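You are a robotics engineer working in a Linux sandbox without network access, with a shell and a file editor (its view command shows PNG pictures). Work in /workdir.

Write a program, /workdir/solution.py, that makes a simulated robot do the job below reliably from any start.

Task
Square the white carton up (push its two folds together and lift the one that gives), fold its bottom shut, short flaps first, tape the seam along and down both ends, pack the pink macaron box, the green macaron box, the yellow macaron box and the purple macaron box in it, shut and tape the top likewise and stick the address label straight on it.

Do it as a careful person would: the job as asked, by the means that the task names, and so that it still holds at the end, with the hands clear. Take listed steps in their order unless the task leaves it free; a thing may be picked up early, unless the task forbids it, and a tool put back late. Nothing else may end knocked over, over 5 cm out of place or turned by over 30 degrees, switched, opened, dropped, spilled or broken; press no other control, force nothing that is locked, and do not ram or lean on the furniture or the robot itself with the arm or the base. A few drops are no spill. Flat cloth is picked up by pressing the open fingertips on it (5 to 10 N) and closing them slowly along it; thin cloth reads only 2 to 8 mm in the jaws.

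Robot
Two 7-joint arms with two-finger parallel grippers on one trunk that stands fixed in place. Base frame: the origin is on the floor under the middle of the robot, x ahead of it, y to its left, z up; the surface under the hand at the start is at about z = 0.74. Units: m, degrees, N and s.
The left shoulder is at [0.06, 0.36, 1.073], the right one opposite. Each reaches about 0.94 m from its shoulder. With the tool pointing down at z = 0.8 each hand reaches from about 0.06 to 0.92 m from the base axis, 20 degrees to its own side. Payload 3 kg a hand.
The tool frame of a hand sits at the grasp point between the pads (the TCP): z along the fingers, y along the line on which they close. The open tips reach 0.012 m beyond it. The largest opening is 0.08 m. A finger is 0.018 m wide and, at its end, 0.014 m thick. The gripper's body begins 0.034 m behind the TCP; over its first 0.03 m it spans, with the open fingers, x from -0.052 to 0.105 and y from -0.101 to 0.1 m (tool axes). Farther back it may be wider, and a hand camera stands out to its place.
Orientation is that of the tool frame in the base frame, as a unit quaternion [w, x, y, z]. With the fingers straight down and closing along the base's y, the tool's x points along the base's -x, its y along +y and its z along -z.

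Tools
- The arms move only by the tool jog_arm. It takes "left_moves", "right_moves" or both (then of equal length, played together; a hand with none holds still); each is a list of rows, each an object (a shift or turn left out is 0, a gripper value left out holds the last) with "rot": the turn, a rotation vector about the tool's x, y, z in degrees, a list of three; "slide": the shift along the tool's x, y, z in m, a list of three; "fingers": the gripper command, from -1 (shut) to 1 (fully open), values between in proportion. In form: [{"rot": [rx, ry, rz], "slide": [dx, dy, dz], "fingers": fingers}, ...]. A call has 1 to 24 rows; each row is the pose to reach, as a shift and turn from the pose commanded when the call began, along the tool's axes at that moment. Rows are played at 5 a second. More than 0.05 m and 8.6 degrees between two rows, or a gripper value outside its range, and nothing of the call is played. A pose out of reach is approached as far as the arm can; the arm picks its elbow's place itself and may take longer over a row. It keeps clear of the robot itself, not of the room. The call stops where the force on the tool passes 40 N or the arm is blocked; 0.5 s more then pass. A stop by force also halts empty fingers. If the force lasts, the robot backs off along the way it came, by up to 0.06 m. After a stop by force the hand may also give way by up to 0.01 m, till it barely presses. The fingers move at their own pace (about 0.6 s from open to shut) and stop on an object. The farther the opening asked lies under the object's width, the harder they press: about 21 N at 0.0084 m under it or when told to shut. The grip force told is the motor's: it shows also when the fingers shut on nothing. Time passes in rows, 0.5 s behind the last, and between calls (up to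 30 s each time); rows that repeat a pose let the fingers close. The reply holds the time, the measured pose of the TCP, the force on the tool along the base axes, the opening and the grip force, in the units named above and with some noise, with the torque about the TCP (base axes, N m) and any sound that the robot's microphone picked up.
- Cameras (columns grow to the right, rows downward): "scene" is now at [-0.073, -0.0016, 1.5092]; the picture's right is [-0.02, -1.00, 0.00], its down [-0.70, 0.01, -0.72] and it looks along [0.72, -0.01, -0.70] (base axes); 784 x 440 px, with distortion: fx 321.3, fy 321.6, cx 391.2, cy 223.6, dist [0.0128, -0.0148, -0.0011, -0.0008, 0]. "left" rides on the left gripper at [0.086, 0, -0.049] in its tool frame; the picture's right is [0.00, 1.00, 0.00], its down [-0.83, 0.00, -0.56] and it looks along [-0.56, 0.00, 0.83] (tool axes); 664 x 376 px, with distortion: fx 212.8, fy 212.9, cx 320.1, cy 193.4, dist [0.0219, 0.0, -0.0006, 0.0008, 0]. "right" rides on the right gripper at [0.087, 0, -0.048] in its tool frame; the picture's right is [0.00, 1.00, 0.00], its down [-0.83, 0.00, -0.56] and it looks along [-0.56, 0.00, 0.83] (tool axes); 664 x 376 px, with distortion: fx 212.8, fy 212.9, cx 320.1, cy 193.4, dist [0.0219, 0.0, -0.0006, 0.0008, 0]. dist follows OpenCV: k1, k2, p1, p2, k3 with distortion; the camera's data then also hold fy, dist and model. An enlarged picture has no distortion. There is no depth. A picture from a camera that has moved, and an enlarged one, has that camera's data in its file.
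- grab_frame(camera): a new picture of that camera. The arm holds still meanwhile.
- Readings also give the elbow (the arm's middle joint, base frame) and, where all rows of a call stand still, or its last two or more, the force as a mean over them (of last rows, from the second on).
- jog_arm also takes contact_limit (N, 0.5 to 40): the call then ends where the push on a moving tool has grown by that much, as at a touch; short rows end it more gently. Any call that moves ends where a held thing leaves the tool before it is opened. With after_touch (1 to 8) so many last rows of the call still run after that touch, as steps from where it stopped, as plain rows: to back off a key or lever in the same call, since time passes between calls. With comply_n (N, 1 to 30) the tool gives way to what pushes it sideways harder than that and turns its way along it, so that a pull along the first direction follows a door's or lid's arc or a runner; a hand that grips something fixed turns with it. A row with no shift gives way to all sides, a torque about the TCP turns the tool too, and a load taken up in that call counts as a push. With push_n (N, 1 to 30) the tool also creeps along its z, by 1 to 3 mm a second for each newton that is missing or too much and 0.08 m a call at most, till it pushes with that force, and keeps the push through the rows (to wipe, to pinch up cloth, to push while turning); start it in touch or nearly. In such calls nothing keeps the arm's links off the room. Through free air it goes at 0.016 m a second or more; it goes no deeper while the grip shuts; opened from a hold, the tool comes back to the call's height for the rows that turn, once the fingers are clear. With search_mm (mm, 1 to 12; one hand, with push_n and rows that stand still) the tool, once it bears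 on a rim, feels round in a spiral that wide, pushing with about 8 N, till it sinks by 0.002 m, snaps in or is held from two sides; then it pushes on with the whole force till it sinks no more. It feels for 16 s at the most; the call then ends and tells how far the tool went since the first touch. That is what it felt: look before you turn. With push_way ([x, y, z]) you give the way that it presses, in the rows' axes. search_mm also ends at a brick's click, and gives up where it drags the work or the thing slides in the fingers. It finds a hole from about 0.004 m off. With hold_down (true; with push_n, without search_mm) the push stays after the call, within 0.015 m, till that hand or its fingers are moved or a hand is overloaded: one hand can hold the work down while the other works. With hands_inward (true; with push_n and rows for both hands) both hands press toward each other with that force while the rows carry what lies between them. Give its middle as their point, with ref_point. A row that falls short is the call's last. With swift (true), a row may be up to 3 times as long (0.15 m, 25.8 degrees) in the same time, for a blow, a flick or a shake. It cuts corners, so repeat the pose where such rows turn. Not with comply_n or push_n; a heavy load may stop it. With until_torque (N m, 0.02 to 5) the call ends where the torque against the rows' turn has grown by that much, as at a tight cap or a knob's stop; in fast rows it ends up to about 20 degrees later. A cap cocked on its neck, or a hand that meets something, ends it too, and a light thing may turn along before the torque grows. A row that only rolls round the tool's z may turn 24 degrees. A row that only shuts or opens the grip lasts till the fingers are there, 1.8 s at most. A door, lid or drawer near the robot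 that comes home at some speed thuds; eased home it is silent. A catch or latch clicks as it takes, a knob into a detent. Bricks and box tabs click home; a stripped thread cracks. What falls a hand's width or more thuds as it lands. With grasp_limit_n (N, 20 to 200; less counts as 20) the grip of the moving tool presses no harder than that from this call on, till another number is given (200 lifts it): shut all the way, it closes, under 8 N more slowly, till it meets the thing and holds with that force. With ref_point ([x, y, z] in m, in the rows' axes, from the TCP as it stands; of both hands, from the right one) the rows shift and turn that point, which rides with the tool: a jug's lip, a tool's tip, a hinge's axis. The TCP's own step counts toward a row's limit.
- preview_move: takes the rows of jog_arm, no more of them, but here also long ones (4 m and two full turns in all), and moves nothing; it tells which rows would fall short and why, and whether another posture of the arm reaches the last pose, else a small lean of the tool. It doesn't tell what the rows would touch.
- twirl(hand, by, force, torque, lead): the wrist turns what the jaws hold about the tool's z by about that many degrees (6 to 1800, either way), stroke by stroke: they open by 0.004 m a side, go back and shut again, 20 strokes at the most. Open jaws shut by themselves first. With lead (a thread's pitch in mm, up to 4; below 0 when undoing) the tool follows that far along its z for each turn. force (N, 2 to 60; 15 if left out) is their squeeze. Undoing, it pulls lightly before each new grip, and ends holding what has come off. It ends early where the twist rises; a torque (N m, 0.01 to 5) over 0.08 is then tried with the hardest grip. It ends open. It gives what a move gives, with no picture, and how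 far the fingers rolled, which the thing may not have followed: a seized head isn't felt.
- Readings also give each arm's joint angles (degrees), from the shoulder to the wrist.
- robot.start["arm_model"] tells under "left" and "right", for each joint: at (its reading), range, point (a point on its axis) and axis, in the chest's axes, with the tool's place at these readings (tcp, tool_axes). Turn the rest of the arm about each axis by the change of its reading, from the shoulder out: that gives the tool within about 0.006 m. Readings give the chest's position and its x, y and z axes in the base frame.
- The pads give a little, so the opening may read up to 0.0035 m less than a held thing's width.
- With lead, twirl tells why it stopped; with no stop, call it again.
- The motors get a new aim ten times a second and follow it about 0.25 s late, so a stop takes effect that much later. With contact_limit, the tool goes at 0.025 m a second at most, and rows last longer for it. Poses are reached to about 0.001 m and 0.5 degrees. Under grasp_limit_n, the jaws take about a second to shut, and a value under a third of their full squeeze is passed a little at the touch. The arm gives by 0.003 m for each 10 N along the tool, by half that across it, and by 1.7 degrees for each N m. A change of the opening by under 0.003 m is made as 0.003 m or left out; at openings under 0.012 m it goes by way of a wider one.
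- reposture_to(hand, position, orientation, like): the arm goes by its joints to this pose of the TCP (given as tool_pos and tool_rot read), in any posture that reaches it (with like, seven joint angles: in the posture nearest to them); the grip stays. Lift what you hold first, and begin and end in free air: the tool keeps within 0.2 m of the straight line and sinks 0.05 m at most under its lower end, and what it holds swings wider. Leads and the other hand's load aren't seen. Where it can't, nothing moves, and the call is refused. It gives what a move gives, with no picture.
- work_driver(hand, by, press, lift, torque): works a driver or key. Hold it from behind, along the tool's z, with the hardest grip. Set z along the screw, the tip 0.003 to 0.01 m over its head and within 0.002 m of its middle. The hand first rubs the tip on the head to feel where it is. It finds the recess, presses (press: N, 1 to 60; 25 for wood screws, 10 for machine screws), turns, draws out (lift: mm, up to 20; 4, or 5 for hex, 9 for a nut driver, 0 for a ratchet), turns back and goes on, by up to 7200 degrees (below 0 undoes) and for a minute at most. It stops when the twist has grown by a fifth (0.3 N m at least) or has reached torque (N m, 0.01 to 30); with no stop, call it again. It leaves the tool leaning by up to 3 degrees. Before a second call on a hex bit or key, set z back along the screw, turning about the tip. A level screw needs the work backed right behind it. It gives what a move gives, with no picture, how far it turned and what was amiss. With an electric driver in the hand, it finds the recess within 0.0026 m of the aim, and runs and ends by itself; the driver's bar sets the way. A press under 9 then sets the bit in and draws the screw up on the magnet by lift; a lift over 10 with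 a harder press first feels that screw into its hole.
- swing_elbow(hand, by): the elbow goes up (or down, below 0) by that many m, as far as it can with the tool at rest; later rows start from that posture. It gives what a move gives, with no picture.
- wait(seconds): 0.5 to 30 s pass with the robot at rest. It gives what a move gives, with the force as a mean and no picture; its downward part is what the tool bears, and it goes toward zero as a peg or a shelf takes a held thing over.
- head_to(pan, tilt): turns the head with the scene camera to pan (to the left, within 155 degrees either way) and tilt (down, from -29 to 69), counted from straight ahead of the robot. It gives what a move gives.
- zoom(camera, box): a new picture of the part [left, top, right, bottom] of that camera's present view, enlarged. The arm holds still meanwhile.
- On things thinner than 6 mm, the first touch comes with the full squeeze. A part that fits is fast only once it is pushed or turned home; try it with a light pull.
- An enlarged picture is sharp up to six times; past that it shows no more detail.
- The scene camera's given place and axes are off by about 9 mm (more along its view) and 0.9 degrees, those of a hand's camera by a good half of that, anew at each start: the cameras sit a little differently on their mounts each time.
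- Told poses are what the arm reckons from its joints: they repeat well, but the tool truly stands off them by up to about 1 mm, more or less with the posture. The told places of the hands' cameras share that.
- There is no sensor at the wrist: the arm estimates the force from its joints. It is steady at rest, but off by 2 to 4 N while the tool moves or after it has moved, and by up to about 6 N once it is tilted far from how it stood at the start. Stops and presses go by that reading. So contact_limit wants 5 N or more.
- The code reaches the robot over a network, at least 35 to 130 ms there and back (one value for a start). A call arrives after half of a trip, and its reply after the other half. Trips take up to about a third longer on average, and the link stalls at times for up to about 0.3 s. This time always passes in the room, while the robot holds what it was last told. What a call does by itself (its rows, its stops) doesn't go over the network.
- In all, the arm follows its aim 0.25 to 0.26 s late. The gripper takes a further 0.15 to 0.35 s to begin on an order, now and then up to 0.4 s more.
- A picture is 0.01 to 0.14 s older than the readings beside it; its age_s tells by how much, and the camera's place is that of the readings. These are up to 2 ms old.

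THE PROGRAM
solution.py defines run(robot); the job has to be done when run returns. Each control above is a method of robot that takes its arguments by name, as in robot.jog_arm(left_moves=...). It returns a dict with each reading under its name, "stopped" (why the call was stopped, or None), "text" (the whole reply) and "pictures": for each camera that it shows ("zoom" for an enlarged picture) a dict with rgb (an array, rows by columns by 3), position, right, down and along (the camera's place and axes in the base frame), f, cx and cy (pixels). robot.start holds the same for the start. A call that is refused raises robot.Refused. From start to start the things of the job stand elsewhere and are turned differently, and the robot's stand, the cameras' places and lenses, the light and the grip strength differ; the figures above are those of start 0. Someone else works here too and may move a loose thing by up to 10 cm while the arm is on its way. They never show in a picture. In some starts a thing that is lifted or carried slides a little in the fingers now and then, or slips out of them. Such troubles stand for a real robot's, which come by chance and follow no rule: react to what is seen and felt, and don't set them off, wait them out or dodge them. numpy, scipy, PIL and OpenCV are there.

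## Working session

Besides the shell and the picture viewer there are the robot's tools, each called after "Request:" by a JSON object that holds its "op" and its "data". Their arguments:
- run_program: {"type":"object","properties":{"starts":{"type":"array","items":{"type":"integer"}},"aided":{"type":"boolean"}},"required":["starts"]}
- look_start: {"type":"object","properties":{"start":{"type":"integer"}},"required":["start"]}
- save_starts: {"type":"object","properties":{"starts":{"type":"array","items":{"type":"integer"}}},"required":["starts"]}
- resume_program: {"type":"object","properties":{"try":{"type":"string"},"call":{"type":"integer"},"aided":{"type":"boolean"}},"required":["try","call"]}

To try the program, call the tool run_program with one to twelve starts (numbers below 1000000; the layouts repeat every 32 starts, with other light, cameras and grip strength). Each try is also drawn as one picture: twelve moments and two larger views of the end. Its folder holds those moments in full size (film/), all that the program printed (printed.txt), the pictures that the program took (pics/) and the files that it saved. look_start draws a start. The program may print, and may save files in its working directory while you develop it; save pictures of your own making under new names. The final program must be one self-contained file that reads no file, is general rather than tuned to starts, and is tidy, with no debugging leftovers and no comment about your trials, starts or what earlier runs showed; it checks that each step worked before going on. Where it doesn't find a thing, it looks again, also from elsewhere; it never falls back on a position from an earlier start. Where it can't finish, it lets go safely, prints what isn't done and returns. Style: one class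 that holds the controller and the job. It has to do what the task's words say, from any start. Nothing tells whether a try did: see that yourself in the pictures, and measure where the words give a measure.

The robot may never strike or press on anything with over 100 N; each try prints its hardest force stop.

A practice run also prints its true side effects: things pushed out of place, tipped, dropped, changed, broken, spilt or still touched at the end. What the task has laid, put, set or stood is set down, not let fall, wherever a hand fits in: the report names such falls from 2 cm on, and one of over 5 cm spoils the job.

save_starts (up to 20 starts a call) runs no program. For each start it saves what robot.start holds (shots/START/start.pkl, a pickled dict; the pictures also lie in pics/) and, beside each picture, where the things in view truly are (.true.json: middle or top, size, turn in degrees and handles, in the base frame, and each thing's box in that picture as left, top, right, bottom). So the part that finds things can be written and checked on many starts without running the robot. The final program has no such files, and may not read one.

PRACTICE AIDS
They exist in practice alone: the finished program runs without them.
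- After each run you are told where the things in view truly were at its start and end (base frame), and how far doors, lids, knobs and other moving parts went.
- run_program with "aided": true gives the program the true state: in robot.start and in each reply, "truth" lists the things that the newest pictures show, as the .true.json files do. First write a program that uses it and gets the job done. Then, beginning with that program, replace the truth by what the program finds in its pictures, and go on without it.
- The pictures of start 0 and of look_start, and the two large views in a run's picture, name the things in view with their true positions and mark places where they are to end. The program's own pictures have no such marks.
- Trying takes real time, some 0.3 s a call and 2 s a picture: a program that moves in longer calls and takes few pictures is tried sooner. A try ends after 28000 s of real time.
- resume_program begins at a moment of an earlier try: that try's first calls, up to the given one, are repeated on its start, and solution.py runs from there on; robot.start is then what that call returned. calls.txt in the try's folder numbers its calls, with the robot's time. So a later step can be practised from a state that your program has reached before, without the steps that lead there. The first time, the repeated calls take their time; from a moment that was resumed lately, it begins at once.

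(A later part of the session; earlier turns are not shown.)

```bash
cd /workdir/dev; for f in e6.py e9.py e12.py; do echo "=== $f"; cat $f; done
```

```text
=== e6.py
def gun_test(b, beta):
    T=b.truth['red tape gun']; G0=rot(Z,T['yaw']); c=np.array(T['centre'])
    u,v,w=G0.T
    p=c+u*(-.04 if beta==0 else -.05)+v*-.0165; p[2]=.768
    M=frame(-w*np.cos(np.radians(beta))+u*np.sin(np.radians(beta)),x=-u if beta==0 else u)
    roller=c+u*.1415-v*.0505; roller[2]=.769
    kM=G0.T@M; kp=G0.T@(p-roller)
    def hand(r,G): return r+G@kp,G@kM
    b.path(left=[(A(.56,.17,.95),frame(-Z,x=Y),0),(A(.56,.17,.78),)],v=.24)
    b.go(L,A(.56,.17,.758),v=.04); b.st('L press')
    if beta: b.go(R,p+Z*.15,frame(-Z,x=Y),.05,v=.2)
    b.go(R,p+Z*.12,M,.05,v=.2); b.call('wait',seconds=.5); b.st('above')
    b.go(R,p,v=.1); b.grip(R,0); b.st('grip'); print(b.last['right_gripper_force'])
    b.by(R,Z*.1,v=.08); b.call('wait',seconds=1); b.st('lift'); print(b.last['right_torque'])
    zoom_on(b,'g0',p+Z*.1+u*.05,.2); print(b.fresh.get('red tape gun'))
    G=np.column_stack([-Z,X,-Y])
    r=A(.74,-.06,.80)
    b.path(right=[hand(r+Z*.12,G),hand(r,G)],v=.15,w=30); b.call('wait',seconds=.5); b.st('over'); print(b.joints(R), b.last['right_torque'])
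    zoom_on(b,'g1',r+Z*.1,.2); print(b.fresh.get('red tape gun'))
    r[2]=.755
    b.go(R,*hand(r,G),contact_limit=6,v=.03); b.st('touch'); print(b.last['right_torque'])
    r=b.cmd[R][0]-G@kp; print('roller',r)
    r[2]-=.002
    b.go(R,*hand(r,G),v=.03); b.st('press'); print(b.last['right_torque'])
    zoom_on(b,'g2',r+Z*.03,.1); print(b.fresh.get('red tape gun'))
    for k in range(3):
        r=r-X*.05
        b.go(R,*hand(r,G),v=.05); b.st('roll'); print(b.last['right_torque'])
    zoom_on(b,'g3',r+Z*.03+X*.07,.14); print(b.fresh.get('red tape gun'), list(b.fresh))
    for a in (15,30,38):
        b.go(R,*hand(r,rot(Y,a)@G),v=.05); b.st('tilt%d'%a); print(b.last['right_torque'])
    zoom_on(b,'g4',r+Z*.03+X*.07,.14); print(b.fresh.get('red tape gun'))
    b.go(R,*hand(r+A(-.02,0,.03),rot(Y,38)@G),v=.03); b.st('lift'); print(b.last['right_torque'])
    zoom_on(b,'g5',r+Z*.03+X*.07,.14)
    b.go(R,*hand(r+A(-.04,0,.05),rot(Y,60)@G),v=.03); b.st('lift2'); print(b.last['right_torque'])
    zoom_on(b,'g6',r+Z*.03+X*.07,.14); print(b.fresh.get('red tape gun'), list(b.fresh))
def square_test(b, thmax, secs):
    ML = frame(-Z, x=Y); MR = frame(-Z, x=-Y)
    b.path(left=[(A(.60,.15,1.0),DOWN,.025),(A(.64,.15,.78),ML)], right=[(A(.60,-.09,1.0),DOWN,.025),(A(.63,-.09,.78),MR)],v=.24)
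    b.path(left=[(A(.64,.15,.760),)], right=[(A(.63,-.09,.763),)],v=.04)
    b.path(left=[(b.cmd[L][0]+A(-.10,0.02,0),)], right=[(b.cmd[R][0]+A(-.10,0.02,0),)], v=.1)
    b.path(left=[(b.cmd[L][0]+A(0,0,.05),)], right=[(b.cmd[R][0]+A(0,0,.05),)])
    a=rot(Z,-92)@X; c=A(.541,.131,.747); cx=np.cross(Z,a); c=c-cx*.022
    lf=c-a*.115; rf=c+a*.275
    def hands(pl,pr,tl,tr,pitch=0):
        P=rot(-a,pitch)
        Ml=P@rot(cx,-tl)@frame(-Z,x=-a); Mr=P@rot(cx,tr)@frame(-Z,x=a); k=A(-.009,0,.007)
        return (pl-Ml@k,Ml),(pr-Mr@k,Mr)
    def do(ws,**k):
        hs=[hands(*w) for w in ws]; b.path(left=[h[0] for h in hs],right=[h[1] for h in hs],**k)
    do([(lf-a*.01+Z*.05,rf+a*.01+Z*.05,0,0),(lf-a*.01,rf+a*.01,0,0)],v=.1); b.st('down')
    pr=rf-a*.009-Z*.002
    do([(lf+a*.009,pr,0,0)],v=.02)
    def arc(g): return pr+.372*(-a*np.cos(np.radians(g))+Z*np.sin(np.radians(g)))
    do([(arc(g),pr,0,0) for g in (1,2,3,4,6,8,10,13,16)],v=.04); b.st('arc'); b.ct()
    C=(lf+rf)/2; C[2]=.96
    def air(th,C=C,pitch=0,t=12):
        D=diag(th)+.004; al=alpha(th)
        return C-a*D/2,C+a*D/2,max(t,al-42),t,pitch
    do([air(45),air(60),air(75,t=20),air(90,t=25)],v=.08); b.st('air'); b.ct()
    for pt in (30,60,75,90):
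        do([air(90,C,pt,25)],v=.08,w=25); b.st('pitch%d'%pt); b.ct(); print(b.joints(L),b.joints(R))
    b.snap('s0')
    C2=C.copy(); C2[2]=.74+.139+.022; C2[0]=.53
    do([air(90,C2,90,25)],v=.05); b.st('set'); b.ct()
    for th in range(100,thmax+1,10):
        do([air(th,C2,90,25)],v=.04); b.st('bend%d'%th); b.ct()
    b.snap('s1')
    for k in range(3): b.call('wait',seconds=secs/3); b.st(); b.ct()
    for th in range(thmax-15,59,-15):
        do([air(th,C2,90,25)],v=.04); b.st('back%d'%th); b.ct()
    do([air(40,C2,90,25),air(40,C2+Z*.2,90,25),air(40,C2+Z*.3,0,0)],v=.15)
    b.snap('s2'); b.ct()
    b.call('wait',seconds=5); b.ct()
def run(robot):
    b = Bot(robot); var=variant()
    if var<2: gun_test(b,[0,35][var])
    else: square_test(b,*[(120,3),(120,30),(140,6)][var-2])
=== e9.py
def run(robot):
    b = Bot(robot); b.ct()
    c,e=A(.553,.044,0),yawed(X,66); zl,zs=.9315,.928
    def long(phi,side,tilt=0,dz=0,r=.06,g=.07,c_=None,e_=None):
        n=np.cross(Z,e if e_ is None else e_)
        return [(p+Z*dz,M,g) for p,M in (push_pose(c if c_ is None else c_,o,.0818,zl,phi,side,tilt,r) for o in (n,-n))]
    def short(phi,side,tilt=0,dz=0,r=.06,g=.07):
        return [(p+Z*dz,M,g) for p,M in (push_pose(c,o,.1168,zs,phi,side,tilt,r) for o in (e,-e))]
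    def ring(az,rad=.16,z=1.07,tilt=0):
        t=np.radians(tilt)
        return [(c+o*rad+Z*z,frame(-Z*np.cos(t)-o*np.sin(t),x=o),.07) for o in (yawed(e,az),yawed(e,az+180))]
    both(b,[ring(45,.2,1.1),ring(90,.14,1.08),long(11,-1,14,.06)],v=.2); both(b,[long(11,-1,14),long(-20,-1,12)],v=.1); b.st('in'); b.ct()
    c2=A(.55,.03,0)
    both(b,[long(-20,-1,12,c_=c+(c2-c)*k/6,e_=yawed(X,66-58*k/6)) for k in range(1,7)],v=.1,w=25); c,e=c2,yawed(X,8); b.st('yaw'); b.ct()
    for ph in (-50,-80):
        both(b,[long(ph+15,-1,5),long(ph,-1,5)],v=.08); b.st('out%d'%ph); b.ct()
    both(b,[long(p,-1,5) for p in (-65,-50,-35)]+[long(-35,-1,5,.09)],v=.1); b.st('rel'); b.ct()
    both(b,[ring(a,.15,1.06) for a in (70,45,20)]+[short(-18,1,0,.06)],v=.2); both(b,[short(-18,1,0)],v=.15); b.st('short'); b.ct()
    for ph in (30,60,90):
        both(b,[short(ph-15,1,ph/6,r=.055),short(ph,1,ph/6,r=.055)],v=.08); b.st('in%d'%ph); b.ct()
    both(b,[short(p,1,15,r=.055) for p in (100,110,120)],v=.05); b.st('in120'); b.ct(); print(b.joints(L),b.joints(R))
    b.snap('b')
    both(b,[short(90,1,15,r=.055),short(90,1,15,.1,r=.055)],v=.1); b.st('rel'); b.ct()
    both(b,[ring(a,.16,1.05) for a in (10,35,60,90)]+[long(-75,1,5,.09)],v=.2); both(b,[long(-75,1,5)],v=.15); b.st('long'); b.ct()
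    b.snap('c')
    both(b,[long(p,1,5) for p in (-60,-45,-30,-15,0)],v=.1); b.st('0'); b.ct()
    for ph in (20,40,60,75,90):
        both(b,[long(ph-8,1,10+ph/4,r=.05),long(ph,1,10+ph/4,r=.05)],v=.08); b.st('in%d'%ph); b.ct()
    b.snap('d')
    both(b,[long(70,1,30,r=.05),long(50,1,25,r=.05),ring(90,.2,1.1)],v=.1); b.st('rel'); b.ct()
    b.snap('e'); b.ct(); print(true_pose(b))
=== e12.py
def run(robot):
    b = Bot(robot); b.ct()
    c,e=A(.551,.031,0),yawed(X,8); zl,zs=.9315,.928; n=np.cross(Z,e)
    def long(phi,side,tilt=0,dz=0,r=.06,g=.07):
        return [(p+Z*dz,M,g) for p,M in (push_pose(c,o,.0818,zl,phi,side,tilt,r) for o in (n,-n))]
    def ring(az,rad=.16,z=1.07,tilt=0):
        t=np.radians(tilt)
        return [(c+o*rad+Z*z,frame(-Z*np.cos(t)-o*np.sin(t),x=o),.07) for o in (yawed(e,az),yawed(e,az+180))]
    both(b,[ring(a,.16,1.05) for a in (10,35,60,90)]+[long(-55,1,10,.07)],v=.2); both(b,[long(-55,1,10)],v=.15); b.st('long'); b.ct()
    both(b,[long(p,1,10) for p in (-45,-30,-15,4)],v=.1,hold=8); b.st('0'); b.ct()
    both(b,[long(p,1,10) for p in (-15,-30,-40)],v=.1); b.st('back'); b.ct()
    Mb=frame(-Z,x=n); pb=c+n*.05+Z*zs
    b.path(left=[long(-40,1,10,.07)[0],(pb+Z*.12,Mb,.08),(pb+Z*.06,)],v=.2); b.st('over'); b.ct()
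    b.go(L,pb+Z*.008,v=.05); b.st('down'); b.ct()
    b.snap('a')
    rr=lambda p: np.interp(p,[0,50,90],[.075,.048,.042])
    b.path(right=[long(p,1,10,r=rr(p))[1] for p in (-30,-15,0)],v=.1); b.st('0'); b.ct()
    for ph in (15,30,45,60,75,90):
        r=b.path(right=[long(p,1,10+p*.28,r=rr(p))[1] for p in (ph-10,ph-5,ph)],v=.06); b.st('in%d'%ph); b.ct()
        if r['stopped']: return
    b.by(R,-Z*.003); b.st('press'); b.ct()
    b.path(left=[(pb+Z*.12,),long(-40,1,10,.07)[0],long(-40,1,10)[0]],v=.2); b.st('out'); b.ct()
    b.path(left=[long(p,1,10)[0] for p in (-30,-15,0)],v=.1); b.st('0'); b.ct()
    for ph in (30,60,90):
        r=b.path(left=[long(p,1,10+p*.28,r=rr(p))[0] for p in (ph-20,ph-10,ph)],v=.08); b.st('in%d'%ph); b.ct()
        if r['stopped']: return
    b.by(L,-Z*.002)
    b.call('wait',seconds=6); b.st('held'); b.ct()
    both(b,[long(70,1,30,r=.045),long(45,1,25,r=.05),ring(90,.2,1.1)],v=.1); b.st('rel'); b.ct()
    b.snap('e'); b.ct(); print(true_pose(b))
```

```bash
cd /workdir/dev; for f in e13.py e14.py e15.py e16.py e17.py e18.py; do echo "=== $f"; cat $f; done
```

```text
=== e13.py
def run(robot):
    b = Bot(robot); b.ct()
    c,e=A(.563,.0436,0),yawed(X,8); n=np.cross(Z,e); top=.9333
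    T={'yaw':-2,'centre':[.608,-.247,.769]}; G0=rot(Z,T['yaw']); gc=np.array(T['centre']); u,v,w=G0.T
    p=gc-u*.04-v*.0165; p[2]=.768; M=frame(-w,x=-u)
    b.path(right=[(A(.57,-.25,1.1),frame(-Z,x=-Y),.05),(p+Z*.2,M,.05),(p+Z*.06,)],v=.24); b.go(R,p,v=.1); b.grip(R,0); b.st('grip')
    roller=gc+u*.1415-v*.0505; roller[2]=.769; kM=G0.T@M; kp=G0.T@(p-roller); print(kM,kp)
    def gun(s,z,gam,lat=0):
        G=rot(n,gam)@np.column_stack([-Z,e,-n]); return c+e*s+n*lat+Z*z+G@kp,G@kM
    b.path(right=[(p+Z*.3,),gun(.15,1.0,10,-.15),gun(.15,.99,10)],v=.2); b.st('ready'); print(b.joints(R))
    Ml=rot(n,-20)@frame(-Z,x=-e)
    b.path(left=[(c-e*.10+n*.1+Z*1.1,frame(-Z,x=n-e),.05),(c-e*.08+Z*1.06,Ml,.05),(c-e*.075+Z*1.0,)],v=.2); b.go(L,c-e*.075+Z*.944,v=.05); b.st('hold'); b.ct()
    b.snap('f')
    W=.1185+.0127
    b.path(right=[gun(.15,top-.05,10)],v=.1); b.st('low')
    b.go(R,*gun(W-.01,top-.05,10),v=.02,contact_limit=5); b.st('touch'); b.ct()
    s0=(b.cmd[R][0]-gun(0,0,10)[0])@e; print('s0',s0,W)
    s0=min(s0,W)-.001
    b.path(right=[gun(s0,top-.05,10),gun(s0,top-.025,10)],v=.03); b.st('up1'); b.ct()
    b.path(right=[gun(s0,top,10)],v=.03); b.st('up2'); b.ct()
    rr=.0127-.003
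    b.path(right=[gun(s0-rr+rr*np.cos(np.radians(a)),top+rr*np.sin(np.radians(a)),10-a/9) for a in (20,45,70,90)],v=.03); b.st('corner'); b.ct()
    zoom_on(b,'g1',c+e*.1+Z*top,.1)
    b.path(right=[gun(.07,top+rr,0)],v=.04); b.st('top1'); b.ct()
    b.path(right=[gun(.03,top+rr,0)],v=.04); b.st('top2'); b.ct()
    zoom_on(b,'g2',c+e*.07+Z*top,.1); print(list(b.fresh)); print(b.rep['text'][:3000])
=== e14.py
def run(robot):
    b = Bot(robot); b.ct()
    c,e=A(.563,.0436,0),yawed(X,8); n=np.cross(Z,e); top=.9333
    kM=np.diag([-1.,1,-1]); kp=A(-.1815,.034,-.001)
    def gun(s,z,gam,lat=0):
        G=rot(n,gam)@np.column_stack([-Z,e,-n]); return c+e*s+n*lat+Z*z+G@kp,G@kM
    rr=.0127-.003
    if b.pose(R)[0][2]<1.1: b.path(right=[(A(.57,-.25,1.1),DOWN),gun(.03,1.0,0,-.15),gun(.03,top+rr,0)])
    b.by(L,Z*.05); b.st('free'); b.ct()
    Ms=push_pose(c,n,.0818,.9315,90,1,40)[1]
    b.path(left=[(c-e*.1+n*.15+Z*1.06,frame(-Z,x=n-e),.07),(c+n*.16+Z*1.03,Ms)],v=.2); b.st('side'); b.ct()
    b.snap('l1',L); zoom_on(b,'g1',c+e*.03+Z*top,.14)
    ph=c+n*.06+Z*(top+.015)
    b.go(L,ph+Z*.02); b.go(L,ph-Z*.003,v=.03); b.st('hold'); b.ct()
    W=-.1185
    b.path(right=[gun(-.05,top+rr,-10)],v=.04); b.st('top3'); b.ct()
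    b.path(right=[gun(W,top+rr,-30)],v=.04); b.st('top4'); b.ct()
    zoom_on(b,'g2',c+Z*top,.14)
    b.path(right=[gun(W-rr*np.sin(np.radians(a)),top+rr*np.cos(np.radians(a)),-30-a/3) for a in (22,45,67,90)],v=.03,w=20); b.st('corner'); b.ct(); print(b.joints(R))
    b.path(right=[gun(W-rr,top-.025,-62)],v=.03); b.st('down1'); b.ct()
    b.path(right=[gun(W-rr,top-.048,-62)],v=.03); b.st('down2'); b.ct()
    zoom_on(b,'g3',c+e*W+Z*top,.1)
    for g in (-50,-42,-36,-30):
        b.path(right=[gun(W-rr-max(0,g+42)*.0003,top-.048,g)],w=10); b.st('cut%d'%g); b.ct(); print(b.last['right_torque'])
    b.path(right=[gun(W-rr-.03,top-.048,-30)],v=.03); b.st('off'); b.ct()
    zoom_on(b,'g4',c+e*W+Z*top,.1)
    b.path(right=[gun(W-rr-.07,top-.02,-30)],v=.03); b.st('off2'); b.ct()
    zoom_on(b,'g5',c+e*W+Z*top,.1)
=== e15.py
def run(robot):
    b = Bot(robot); b.ct()
    c,e=A(.563,.0436,0),yawed(X,8); n=np.cross(Z,e); top=.9333
    kM=np.diag([-1.,1,-1]); kp=A(-.1815,.034,-.001)
    def gun(s,z,gam,lat=0):
        G=rot(n,gam)@np.column_stack([-Z,e,-n]); return c+e*s+n*lat+Z*z+G@kp,G@kM
    if b.pose(R)[0][2]<1.1: b.path(right=[(A(.57,-.25,1.1),DOWN),gun(.03,1.0,0,-.15),gun(.03,top+.01,0)])
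    b.cmd[L]=(b.cmd[L][0]-Z*.0035,b.cmd[L][1])
    r0=.0127; W=-.1185
    b.path(right=[gun(-.09,top+r0-.002,-12),gun(W+.003,top+r0-.0015,-18)],v=.04); b.st('top4'); b.ct()
    rr=r0+.001
    b.path(right=[gun(W-rr*np.sin(np.radians(a)),top-.002+rr*np.cos(np.radians(a)),-18-a*.41) for a in (22,45,67,90)],v=.03,w=20); b.st('corner'); b.ct(); print(b.joints(R))
    rr=r0-.003
    b.path(right=[gun(W-rr,top-.008,-55)],v=.03); b.st('down0'); b.ct()
    b.path(right=[gun(W-rr,top-.025,-55)],v=.03); b.st('down1'); b.ct()
    b.path(right=[gun(W-rr,top-.052,-55)],v=.03); b.st('down2'); b.ct()
    for g in (-48,-42,-36):
        b.path(right=[gun(W-rr-max(0,g+44)*.0004,top-.052,g)],w=10); b.st('cut%d'%g); b.ct(); print(b.last['right_torque'])
    for k in (1,2,3):
        b.path(right=[gun(W-rr-.003-.01*k,top-.052,-36)],v=.03); b.st('off%d'%k); b.ct()
    b.path(right=[gun(W-rr-.07,top-.02,-30)],v=.05); b.st('off'); b.ct()
    b.path(right=[gun(W-.05,top+.1,0),gun(0,top+.1,0,-.25)],v=.15); b.st('away'); b.ct()
    b.by(L,Z*.08); b.ct()
    zoom_on(b,'g4',c+e*W+Z*top,.1); b.snap('all')
    b.go(L,*b.cam_at(L,c+e*.2+n*.12+Z*1.08,c+e*.118+Z*.9,-Z+n*2),v=.2); b.st('look'); b.snap('far',L)
=== e16.py
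def run(robot):
    b = Bot(robot); b.ct()
    c,e=A(.563,.0436,0),yawed(X,8); n=np.cross(Z,e); top=.9333
    kM=np.diag([-1.,1,-1]); kp=A(-.1815,.034,-.001)
    def gun(s,z,gam,lat=0):
        G=rot(n,gam)@np.column_stack([-Z,e,-n]); return c+e*s+n*lat+Z*z+G@kp,G@kM
    r0=.0127; W=-.1185
    if b.pose(R)[0][0]>.4: b.path(right=[(A(.57,-.25,1.1),DOWN),gun(.03,1.0,0,-.15),gun(.03,top+.01,0),gun(W-r0,top,-55)])
    for d in (-.002,.002,.005,.008):
        b.path(right=[gun(W-r0+d,top-.012,-55)],v=.03); b.st('in%.3f'%d); print(b.last['right_torque'], b.pose(R)[0]-b.cmd[R][0], np.degrees(Rot.from_matrix(b.pose(R)[1]@b.cmd[R][1].T).as_rotvec()))
    rr=r0-.008
    b.path(right=[gun(W-rr,top-.03,-55)],v=.03); b.st('down1'); print(b.last['right_torque'])
    b.path(right=[gun(W-rr,top-.06,-55)],v=.03); b.st('down2'); print(b.last['right_torque'])
    for g in (-48,-42,-36):
        b.path(right=[gun(W-rr-max(0,g+48)*.0004,top-.06,g)],w=10); b.st('cut%d'%g); print(b.last['right_torque'])
    b.path(right=[gun(W-.04,top-.06,-40),gun(W-.05,top+.04,-20)],v=.08); b.st('off'); b.ct()
    T={'yaw':-2,'centre':[.608,-.247,.769]}; G0=rot(Z,T['yaw']); gc=np.array(T['centre']); u,v,w=G0.T
    p=gc-u*.04-v*.0165; p[2]=.768; M=frame(-w,x=-u)
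    b.path(right=[gun(-.05,top+.08,0,-.1),(p+Z*.3,M),(p+Z*.02,)],v=.2); b.st('away'); 
    b.go(R,p-Z*.001,v=.04); b.st('down'); b.grip(R,.05,hold=2); b.by(R,Z*.2,v=.2)
    b.by(L,Z*.08+n*.1); b.ct()
    zoom_on(b,'g4',c+e*W+Z*top,.1); print(b.fresh.get('red tape gun'))
    def side(z,roll,tilt,gap,c=c):
        out=[]
        for o in (n,-n):
            t=np.radians(tilt); up=rot(n,roll)@-Z
            M=frame(-o*np.cos(t)-up*np.sin(t),x=up)
            out.append((c+Z*z+o*(.0835+gap+.009*abs(np.sin(t)))-M@A(0,0,.012),M,.08))
        return out
    both(b,[side(1.05,40,-20,.08),side(1.05,0,-10,.04),side(.876,0,-10,.03)],v=.2); b.st('beside'); print(b.joints(L),b.joints(R))
    both(b,[side(.876,0,-10,-.004)],v=.04); b.st('squeeze'); b.ct()
    both(b,[side(.95,0,-10,-.004)],v=.1); b.st('lift'); b.ct()
    both(b,[side(.95,45,0,-.004),side(.95,90,0,-.004)],v=.1); b.st('90'); b.ct(); b.snap('t90')
    both(b,[side(.95,135,5,-.004),side(.95,180,20,-.004),side(.88,180,35,-.004)],v=.1); b.st('180'); b.ct()
    both(b,[side(.81,180,35,-.004)],v=.1); both(b,[side(.796,180,35,-.004)],v=.03); b.st('down'); b.ct()
    both(b,[side(.797,180,35,.02),side(1.0,180,35,.04)],v=.15); b.st('free'); b.snap('up'); b.ct(); print(b.fresh.get('white carton inside'))
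=== e17.py
def pinch(d,al,psi):
    m=np.cross(Z,d); a=np.radians(al); f=d*np.cos(a)-Z*np.sin(a); N=d*np.sin(a)+Z*np.cos(a)
    z=f*np.cos(np.radians(psi))-m*np.sin(np.radians(psi)); x=-m*np.cos(np.radians(psi))-f*np.sin(np.radians(psi))
    return frame(z,x=x),f
def run(robot):
    b = Bot(robot)
    lc=A(.703,.334,.815); d=yawed(X,-10); end=lc-d*.057
    M,f=pinch(d,45,35); tip=end+d*.019+Z*.0015; p=tip-f*.015
    b.path(left=[(A(.52,.32,1.05),frame(-Z,x=Y),.04),(A(.52,.34,1.05),frame(-Z,x=-X)),(A(.52,.36,1.05),frame(-Z,x=-Y)),(A(.54,.36,1.0),frame(-Z-Y*.8,x=-Y)),(p-d*.06+Z*.08,M),(p-d*.04,)],v=.2); b.st('pre'); print(b.joints(L))
    b.path(right=[(A(.62,-.1,1.15),frame(-Z,x=-Y)),b.cam_at(R,A(.72,.06,1.06),end+Z*.03,-Z)],v=.2)
    b.go(L,p,v=.05); b.st('in')
    def look(name,P,h=.07):
        r=b.snap(None,R); zoom_on(b,name,P,h,R,r); print(b.fresh.get('address label'),b.fresh.get('label feeder',{}).get('centre'))
    look('a',end,.05)
    b.grip(L,0,hold=3); b.st('grip'); print(b.last['left_gripper_force']); look('b',end,.05)
    for k in range(3):
        b.by(L,(-d*.6+Z*.8)*.02*(k+1),v=.04); b.st('pull%d'%k); look('c%d'%k,lc+Z*.02,.09)
    b.by(L,-d*.03+Z*.05,v=.05); b.st('free'); look('d',b.pose(L)[0]+d*.03,.09)
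    zoom_on(b,'e',b.pose(L)[0]+d*.03,.12)
=== e18.py
def pinch(d,al,psi):
    m=np.cross(Z,d); a=np.radians(al); f=d*np.cos(a)-Z*np.sin(a); N=d*np.sin(a)+Z*np.cos(a)
    z=f*np.cos(np.radians(psi))-m*np.sin(np.radians(psi)); x=-m*np.cos(np.radians(psi))-f*np.sin(np.radians(psi))
    return frame(z,x=x),f
def run(robot):
    b = Bot(robot)
    c,e=A(.565,.046,0),yawed(X,9); n=np.cross(Z,e); top=.9333
    M,f=pinch(e,45,35); F=c+n*.036+e*.057+Z*top
    if b.pose(L)[0][2]>.99: b.path(left=[(A(.52,.36,1.05),frame(-Z,x=-Y)),(A(.54,.36,1.0),frame(-Z-Y*.8,x=-Y)),(A(.554,.36,.97),pinch(yawed(X,-10),45,35)[0])])
    def look(name,h=.09):
        zoom_on(b,name,F-e*.05+Z*.02,h); print(b.fresh.get('address label'))
    b.go(R,A(.6,-.25,1.15),v=.2)
    p0=F-e*.0705+Z*.0953
    b.path(left=[(A(.55,.3,1.08),M),(p0+Z*.02,)],v=.15); b.st('over'); look('a'); print(b.joints(L))
    b.go(L,p0-Z*.002,v=.03); b.st('touch'); look('b')
    M2,f2=pinch(e,68,35); p2=F-e*.076-f2*.0426+Z*.001
    Mm=pinch(e,52,35)[0]
    b.go(L,(p0+p2)/2+unit(-e+Z)*.006,Mm,v=.03); b.st('half'); look('c')
    b.go(L,p2,M2,v=.03); b.st('laid'); look('d')
    b.grip(L,.02,hold=2); b.st('open'); look('e')
    b.by(L,-e*.015+Z*.005,v=.02); b.st('back'); look('f')
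    b.by(L,-e*.03+Z*.01,v=.02); b.st('back2'); look('g')
    b.by(L,n*.1+Z*.1,v=.1); b.st('away'); look('h')
```

```bash
cd /workdir/dev; for f in dry.py ik.py ld.py lay.py t2.py mk.sh pr.sh mont.py; do echo "=== $f"; cat $f; done; ls ../shots ../runs; cat ../shots/12/pics/*scene.true.json | head -c 5000
```

```text
=== dry.py
"""offline dry run: python3 dry.py file.py  -> reach errors and arm-arm clearance for each call"""
import sys
exec(open('/workdir/dev/ik.py').read())
def spheres(h,q,g):
    P,M,pts,axs=fk(h,q,True)
    S=[(0,s*(g/2+.008),.003,.011) for s in (1,-1)]+[(0,s*(g/2+.014),-.02,.013) for s in (1,-1)]
    S+=[(0,y,z,.027) for y in (-.078,-.04,0,.04,.078) for z in (-.055,-.085)]
    S+=[(-.036,0,-.055,.021),(-.036,0,-.072,.021),(.091,0,-.063,.024),(.05,0,-.08,.012)]
    S+=[(0,0,z,.046) for z in (-.135,-.17,-.21,-.235)]+[(0,s*.07,-.13,.025) for s in (1,-1)]
    S=np.array(S); out=[np.c_[P+S[:,:3]@M.T,S[:,3]]]
    W=pts[5]+axs[5]*((P-pts[5])@axs[5]); E=pts[3]+axs[3]*((W-pts[3])@axs[3])
    out.append([np.r_[W+axs[5]*d,.055] for d in (-.04,0,.04)])
    out.append([np.r_[W+(E-W)*t,.065] for t in (.2,.4,.6,.8,1)])
    return np.vstack(out)
class Fake:
    class Refused(Exception): pass
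    def __init__(s,q=None):
        s.q=q or {h:np.array(HOME[h],float) for h in (L,R)}; s.g={L:.08,R:.08}; s.t=0; s.n=0
        s.start=pickle.load(open('/workdir/shots/12/start.pkl','rb')); s.start.update(s.read())
        d=json.load(open('/workdir/shots/12/pics/000_scene.true.json')); s.start['truth']=[d[k] for k in d if isinstance(d[k],list)][0]
    def read(s):
        r={'time':s.t,'stopped':None,'text':'','pictures':{**s.start['pictures'],'zoom':s.start['pictures']['scene']}}
        for h in (L,R):
            P,M=fk(h,s.q[h]); x=Rot.from_matrix(M).as_quat()
            r.update({h+'_tool_pos':P,h+'_tool_rot':[x[3],*x[:3]],h+'_contact_force':[0,0,0],h+'_torque':[0,0,0],h+'_opening':s.g[h],h+'_gripper_force':0,h+'_joint angles':np.round(s.q[h],1)})
        return r
    def jog_arm(s,left_moves=None,right_moves=None,**k):
        mv={h:m for h,m in ((L,left_moves),(R,right_moves)) if m}; p0={h:fk(h,s.q[h]) for h in mv}
        worst={h:0 for h in mv}; clear=(9,); low={L:9,R:9}; lim={h:(99,0) for h in mv}; s.n+=1
        for i in range(len(next(iter(mv.values())))):
            for h in mv:
                row=mv[h][i]; p,M=p0[h]
                s.q[h],e,ea,_=ik(h,p+M@row['slide'],M@Rot.from_rotvec(np.radians(row['rot'])).as_matrix(),s.q[h],it=14)
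                worst[h]=max(worst[h],e+ea/200)
                lo,hi=np.array(AM[h]['range']).T; m=np.minimum(s.q[h]-lo,hi-s.q[h]); lim[h]=min(lim[h],(round(m.min()),int(m.argmin())+1))
                if 'fingers' in row: s.g[h]=(row['fingers']+1)*.04
            a,b=spheres(L,s.q[L],s.g[L]),spheres(R,s.q[R],s.g[R])
            D=np.linalg.norm(a[:,None,:3]-b[None,:,:3],axis=2)-a[:,None,3]-b[None,:,3]
            clear=min(clear,(round(float(D.min()),3),i,*[int(x) for x in np.unravel_index(D.argmin(),D.shape)]))
            for h,x in ((L,a),(R,b)): low[h]=min(low[h],round(float((x[4:,2]-x[4:,3]).min()),3))
            s.t+=.2
        s.t+=.6
        bad=clear[0]<.012 or max(worst.values())>.003 or min(lim.values())[0]<6
        if bad or '-v' in sys.argv: builtins.print('   %s call %d clear %s'%('!!' if bad else '  ',s.n,clear),' '.join('%s err %.3f lim %s low %.3f q%s'%(h[0],worst[h],lim[h],low[h],np.round(s.q[h]).astype(int)) for h in mv))
        return s.read()
    def reposture_to(s,hand,position,orientation,like=None):
        o=orientation; s.q[hand],e,ea,_=ik(hand,np.array(position),Rot.from_quat([*o[1:],o[0]]).as_matrix(),like or HOME[hand],it=100)
        builtins.print('   repost',hand,round(e,3),round(ea,1),np.round(s.q[hand])); return s.read()
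    def __getattr__(s,n): return lambda **k: s.read()
if __name__=='__main__':
    import tempfile
    src=''.join(open(f).read() for f in sys.argv[1:] if f.endswith('.py')); os.chdir(tempfile.mkdtemp('_start%s'%os.environ.get('S',12)))
    Bot.ct=lambda s,tag='':None; Bot.st=lambda s,tag='':builtins.print(tag,'#%d'%s.r.n); Bot.snap=lambda s,*a,**k:s.r.start['pictures']['scene']
    exec(src); f=Fake(); run(f); builtins.print('sim time',round(f.t))
=== ik.py
exec(open('/workdir/dev/ld.py').read())
AM=pickle.load(open('/workdir/shots/0/start.pkl','rb'))['arm_model']
CH=A(0,0,1.073)
def fk(h,q,full=False):
    m=AM[h]; Rm=np.eye(3); t=np.zeros(3); pts=[]; axs=[]
    for i in range(7):
        p=np.array(m['point'][i]); a=unit(m['axis'][i])
        pts.append(Rm@p+t+CH); axs.append(Rm@a)
        r=rot(a,q[i]-m['at'][i]); t=t+Rm@(p-r@p); Rm=Rm@r
    P=Rm@np.array(m['tcp'])+t+CH; M=Rm@np.array(m['tool_axes']).T
    return (P,M,np.array(pts),np.array(axs)) if full else (P,M)
def ik(h,p,M,q,it=60,pull=None):
    lo,hi=np.array(AM[h]['range']).T; q=np.array(q,float)
    for k in range(it):
        P,Mc,pts,axs=fk(h,q,True)
        e=np.r_[p-P,.3*Rot.from_matrix(M@Mc.T).as_rotvec()]
        J=np.vstack([np.cross(axs,P-pts).T,.3*axs.T])
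        Ji=J.T@np.linalg.inv(J@J.T+1e-4*np.eye(6))
        g=np.radians(np.maximum(0,lo+20-q)-np.maximum(0,q-hi+20))*.3
        dq=Ji@e+(np.eye(7)-Ji@J)@g*(k<it-8)
        dq*=min(1,.2/max(1e-9,abs(dq).max()))
        q=np.clip(q+np.degrees(dq),lo,hi)
    P,Mc,pts,axs=fk(h,q,True)
    return q,np.linalg.norm(p-P),np.degrees(Rot.from_matrix(M@Mc.T).magnitude()),pts
HOME={L:[-5,-20,0,140,0,55,-5],R:[5,-20,0,140,0,55,5]}
def track(h,poses,q=None,n=8,tag=''):
    q=HOME[h] if q is None else q; p0,M0=fk(h,q)
    for p,M in poses:
        rv=Rot.from_matrix(M0.T@M).as_rotvec(); worst=0
        for k in range(1,n+1):
            q,e,ea,pts=ik(h,p0+(p-p0)*k/n,M0@Rot.from_rotvec(rv*k/n).as_matrix(),q,it=25); worst=max(worst,e+ea/200)
        print(tag,h[0],'q',np.round(q),'err %.3f %.1f worst %.3f'%(e,ea,worst),'elb',np.round(pts[3],2),'wr',np.round(pts[5],2)); p0,M0=p,M
    return q
=== ld.py
import json,pickle,glob,sys
exec(open('/workdir/dev/core.py').read()); import builtins; print=builtins.print
def load(f):
    p=json.load(open(f[:-4]+'.json')); p={k:(np.array(v) if isinstance(v,list) else v) for k,v in p.items()}
    p['rgb']=np.array(Image.open(f).convert('RGB')); return p
=== lay.py
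import pickle,json,numpy as np,cv2
exec(open('core.py').read()); import builtins; print=builtins.print
tiles=[]
for s in range(16):
    st=pickle.load(open(f'../shots/{s}/start.pkl','rb')); T={}
    for c in ('scene','left','right'):
        d=json.load(open(f'../shots/{s}/pics/000_{c}.true.json')); k=[k for k in d if isinstance(d[k],list)][0]
        T.update({x['name']:x for x in d[k]})
    im=ortho(st['pictures']['scene'],A(0,0,.745),-Y,-X,(-.7,.65),(-1.05,-.3),res=.0035,grid=.1)
    tiles.append(im)
    i=T['white carton inside']; a=rot(Z,i['yaw'])@X; c=np.array(i['top'])+np.cross(Z,a)*.05+a*.08
    f=lambda n:'%.2f %.2f %4.0f'%(*T[n]['centre'][:2],T[n]['yaw']) if n in T else '-'
    print(s,'flat %.2f %.2f %.0f'%(c[0],c[1],i['yaw']),'| gun',f('red tape gun'),'| lab',f('address label'),'| P',f('pink macaron box'),'G',f('green macaron box'),'Y',f('yellow macaron box'),'V',f('purple macaron box'),'| leaf',f('leaflet'))
Image.fromarray(np.vstack([np.hstack(tiles[i*4:i*4+4]) for i in range(4)])).save('../pics/m.png')
=== t2.py
exec(open('/workdir/dev/ld.py').read())
from scipy.optimize import differential_evolution
def boxpts(lo,hi,step=.008):
    ax=[np.linspace(a,b,max(2,int((b-a)/step)+1)) for a,b in zip(lo,hi)]
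    P=np.array(np.meshgrid(*ax)).reshape(3,-1).T
    return P[((np.isclose(P,lo))|(np.isclose(P,hi))).sum(1)>=1]
def hand(g):
    P=[boxpts((-.02,-.1,-.107),(.02,.1,-.034)),boxpts((-.052,-.017,-.081),(-.03,.017,-.044)),boxpts((.074,-.013,-.08),(.108,.013,-.047)),boxpts((.02,-.005,-.09),(.074,.005,-.07))]
    P+=[np.array([[.044*np.cos(a),.044*np.sin(a),z] for a in np.arange(0,6.28,.3) for z in np.arange(-.2,-.105,.01)])]
    F=[boxpts((-.009,g/2,-.008),(.009,g/2+.014,.012),.005),boxpts((-.009,g/2+.008,-.034),(.009,g/2+.0255,-.02),.005)]
    return np.vstack(P),np.vstack(F+[f*[1,-1,1] for f in F])
def sd(P,c,Rm,h):
    q=np.abs((P-c)@Rm)-h; return (np.linalg.norm(np.maximum(q,0),axis=1)+np.minimum(q.max(1),0)).min()
def carton(fs=-38,fl=-38):
    B=[]
    for s in (1,-1):
        B+=[(A(s*.1168,0,.797),np.eye(3),A(.002,.08,.0525)),(A(0,s*.0818,.797),np.eye(3),A(.115,.002,.0558))]
        Rm=rot(Y,-s*fs); B.append((A(s*.1168,0,.8493)+Rm@Z*.041,Rm,A(.002,.077,.041)))
        Rm=rot(X,s*fl); B.append((A(0,s*.0818,.8528)+Rm@Z*.041,Rm,A(.115,.002,.041)))
    return B
def place(slot,roll,pitch,depth,off,lift):
    Mp=rot(X,pitch)@frame(-Z,x=Y)          # camera side (+y) raised
    tcp=A(0,off,.0225-depth+.012)             # in the box frame
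    Rb=rot(Y,-roll)                            # fingers point to +x
    low=A(-.0235,0,-.0225) if roll>0 else A(0,0,-.0225)
    centre=A(slot-.0235*(roll>0),0,.747+lift)-Rb@low
    return centre+Rb@tcp,Rb@Mp,centre,Rb
def clear(slot,others,roll,pitch,depth,off,lift,v=False):
    p,M,c,Rb=place(slot,roll,pitch,depth,off,lift); out={}
    body,fing=hand(.056); O=[(A(o,0,.7695),np.eye(3),A(.0235,.069,.0225)) for o in others]
    bx=boxpts((-.0235,-.069,-.0225),(.0235,.069,.0225))@Rb.T+c
    for k,P in (('body',body@M.T+p),('fing',fing@M.T+p),('box',bx)):
        d=[sd(P,*b) for b in carton()+O]; out[k]=(round(min(d),4),int(np.argmin(d)))
    if v: print(slot,'roll',roll,'pitch',pitch,'depth',depth,'off',off,'lift',lift,'tcp',p,'fall %.4f'%(c[2]-.7695),out)
    return min(x[0] for x in out.values())
if __name__=='__main__':
  for pitch,off in ((0,0),(15,0),(20,0),(25,0),(15,-.01),(10,-.015)):
    print()
    for roll,lift in ((20,.008),(25,.005),(30,.004)): clear(.084,[],roll,pitch,.014,off,lift,True)
    for roll,lift in ((0,.017),(6,.014),(10,.013)): clear(.028,[.084,-.084,-.028],roll,pitch,.014,off,lift,True)
=== mk.sh
#!/bin/bash
# usage: mk.sh part1.py part2.py ...
cd /workdir/dev; cat core.py "$@" > ../solution.py; python3 -m py_compile ../solution.py
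=== pr.sh
#!/bin/bash
# all logs of the newest try number
n=$(ls /workdir/runs | cut -d_ -f1 | sort -n | tail -1)
for d in /workdir/runs/${n}_*${2}; do echo $d; cat $d/log.txt $d/printed.txt 2>/dev/null | cut -c1-${1:-260}; done
=== mont.py
#!/usr/bin/env python3
import sys,glob,os
from PIL import Image, ImageDraw
# mont.py cols scale name...   (names in the newest run, or paths)
os.path.exists("/workdir/pics/m.png") and os.remove("/workdir/pics/m.png")
cols=int(sys.argv[1]); sc=float(sys.argv[2])
run=sorted(glob.glob('/workdir/runs/*'),key=lambda d:int(os.path.basename(d).split('_')[0]))[-1]
fs=[]
for n in sys.argv[3:]:
    fs+= sorted(glob.glob(n)) if '/' in n and glob.glob(n) else sorted(glob.glob(f'{run}/{n}.png'))
ims=[Image.open(f).convert('RGB') for f in fs]
w=int(max(i.width for i in ims)*sc); h=int(max(i.height for i in ims)*sc)
M=Image.new('RGB',(w*cols,h*((len(ims)+cols-1)//cols)))
for k,i in enumerate(ims):
    i=i.resize((int(i.width*sc),int(i.height*sc)),Image.LANCZOS); ImageDraw.Draw(i).text((3,2),os.path.basename(fs[k])[:-4],fill=(255,255,0))
    M.paste(i,((k%cols)*w,(k//cols)*h))
M.save('/workdir/pics/m.png'); print(run,M.size)
../runs:
002_start12
003_start12
004_start12
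005_start12
006_start12
007_start12
008_start12
008_start3
008_start6
010_start108
010_start12
010_start44
010_start76
011_start108
011_start12
011_start140
011_start44
011_start76
012_start76
013_start12
014_start76
015_start76
016_start76
017_start76
018_start76
019_start76
020_start76
021_start76
022_start76
023_start76
024_start76

../shots:
0
1
10
108
11
12
13
14
140
15
172
2
3
4
44
5
6
7
76
8
9
{"time_s": 0.0, "things": [{"name": "white carton", "centre": [0.64, 0.111, 0.742], "size": [0.23, 0.111, 0.004], "yaw": -92.0, "tilt": 0, "foot_top_z": [0.74, 0.743]}, {"name": "pink macaron box", "centre": [0.496, 0.338, 0.762], "size": [0.138, 0.047, 0.045], "yaw": 34.0, "tilt": 0, "foot_top_z": [0.74, 0.785], "box": [248, 236, 286, 283]}, {"name": "white carton inside", "top": [0.59, 0.113, 0.823], "size": [0.218, 0.148], "yaw": -92.0}, {"name": "green macaron box", "centre": [0.671, 0.499, 0.762], "size": [0.138, 0.047, 0.045], "yaw": 156.0, "tilt": 0, "foot_top_z": [0.74, 0.785], "box": [205, 205, 251, 239]}, {"name": "yellow macaron box", "centre": [0.539, -0.418, 0.762], "size": [0.138, 0.047, 0.045], "yaw": -178.0, "tilt": 0, "foot_top_z": [0.74, 0.785], "box": [497, 218, 531, 261]}, {"name": "purple macaron box", "centre": [0.859, -0.394, 0.762], "size": [0.138, 0.047, 0.045], "yaw": -66.0, "tilt": 0, "foot_top_z": [0.74, 0.785], "box": [461, 162, 501, 188]}, {"name": "address label", "centre": [0.703, 0.334, 0.815], "size": [0.076, 0.114, 0.0], "yaw": -100.0, "tilt": 0, "foot_top_z": [0.814, 0.816], "box": [259, 188, 294, 212]}, {"name": "white carton left bottom flap", "centre": [0.549, 0.15, 0.748], "handles": [[0.515, 0.125, 0.749]], "moves": "turns", "axis": [-0.04, -1.0, 0.03], "pivot": [0.589, 0.148, 0.748], "now": 0.0, "shut_open": [90.0, 0.0], "box": [306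, 235, 358, 257]}, {"name": "white carton front bottom flap", "centre": [0.543, 0.115, 0.742], "handles": [[0.513, 0.153, 0.742]], "moves": "turns", "axis": [0.04, 1.0, 0.0], "pivot": [0.584, 0.113, 0.742], "now": 0.0, "shut_open": [90.0, 0.0], "box": [306, 237, 379, 259]}, {"name": "red tape gun", "centre": [0.608, -0.247, 0.769], "size": [0.307, 0.125, 0.058], "yaw": -2.0, "tilt": 0, "foot_top_z": [0.74, 0.798], "handles": [[0.514, -0.261, 0.769]], "box": [434, 185, 473, 264]}, {"name": "white carton left wall", "centre": [0.641, 0.146, 0.748], "moves": "turns", "axis": [-1.0, 0.04, 0.0], "pivot": [0.638, 0.066, 0.749], "now": 2.0, "shut_open": [90.0, 0.0], "box": [309, 212, 360, 237]}, {"name": "label feeder", "centre": [0.729, 0.329, 0.777], "size": [0.12, 0.118, 0.075], "yaw": -100.0, "tilt": 0, "foot_top_z": [0.74, 0.815], "box": [258, 182, 307, 220]}, {"name": "white carton back bottom flap", "centre": [0.538, -0.045, 0.751], "handles": [[0.504, -0.081, 0.751]], "moves": "turns", "axis": [-0.04, -1.0, 0.0], "pivot": [0.578, -0.047, 0.751], "now": 0.0, "shut_open": [90.0, 0.0], "box": [358, 236, 432, 257]}, {"name": "white carton back wall", "centre": [0.634, -0.049, 0.751], "moves": "turns", "axis": [-1.0, 0.04, 0.0], "pivot": [0.63, -0.164, 0.749], "now": 178.0, "shut_open": [90.0, 0.0], "box": [359, 211, 430, 236]}, {"name": "white carton left top flap", "centre": [0.733, 0.143, 0.748], "handles": [[0.766, 0.142, 0.748]], "moves": "turns", "axis": [0.04, 1.0, -0.03], "pivot": [0.693, 0.144, 0.748], "now": 0.0, "shut_open": [90.0, 0.0], "box": [315, 196, 361, 213]}, {"name": "white carton front top flap", "centre": [0.736, 0.107, 0.742], "handles": [[0.768, 0.106, 0.742]], "moves": "turns", "axis": [-0.04, -1.0, 0.0], "pivot": [0.695, 0.109, 0.742], "now": 0.0, "shut_open":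 [90.0, 0.0]}]}
```

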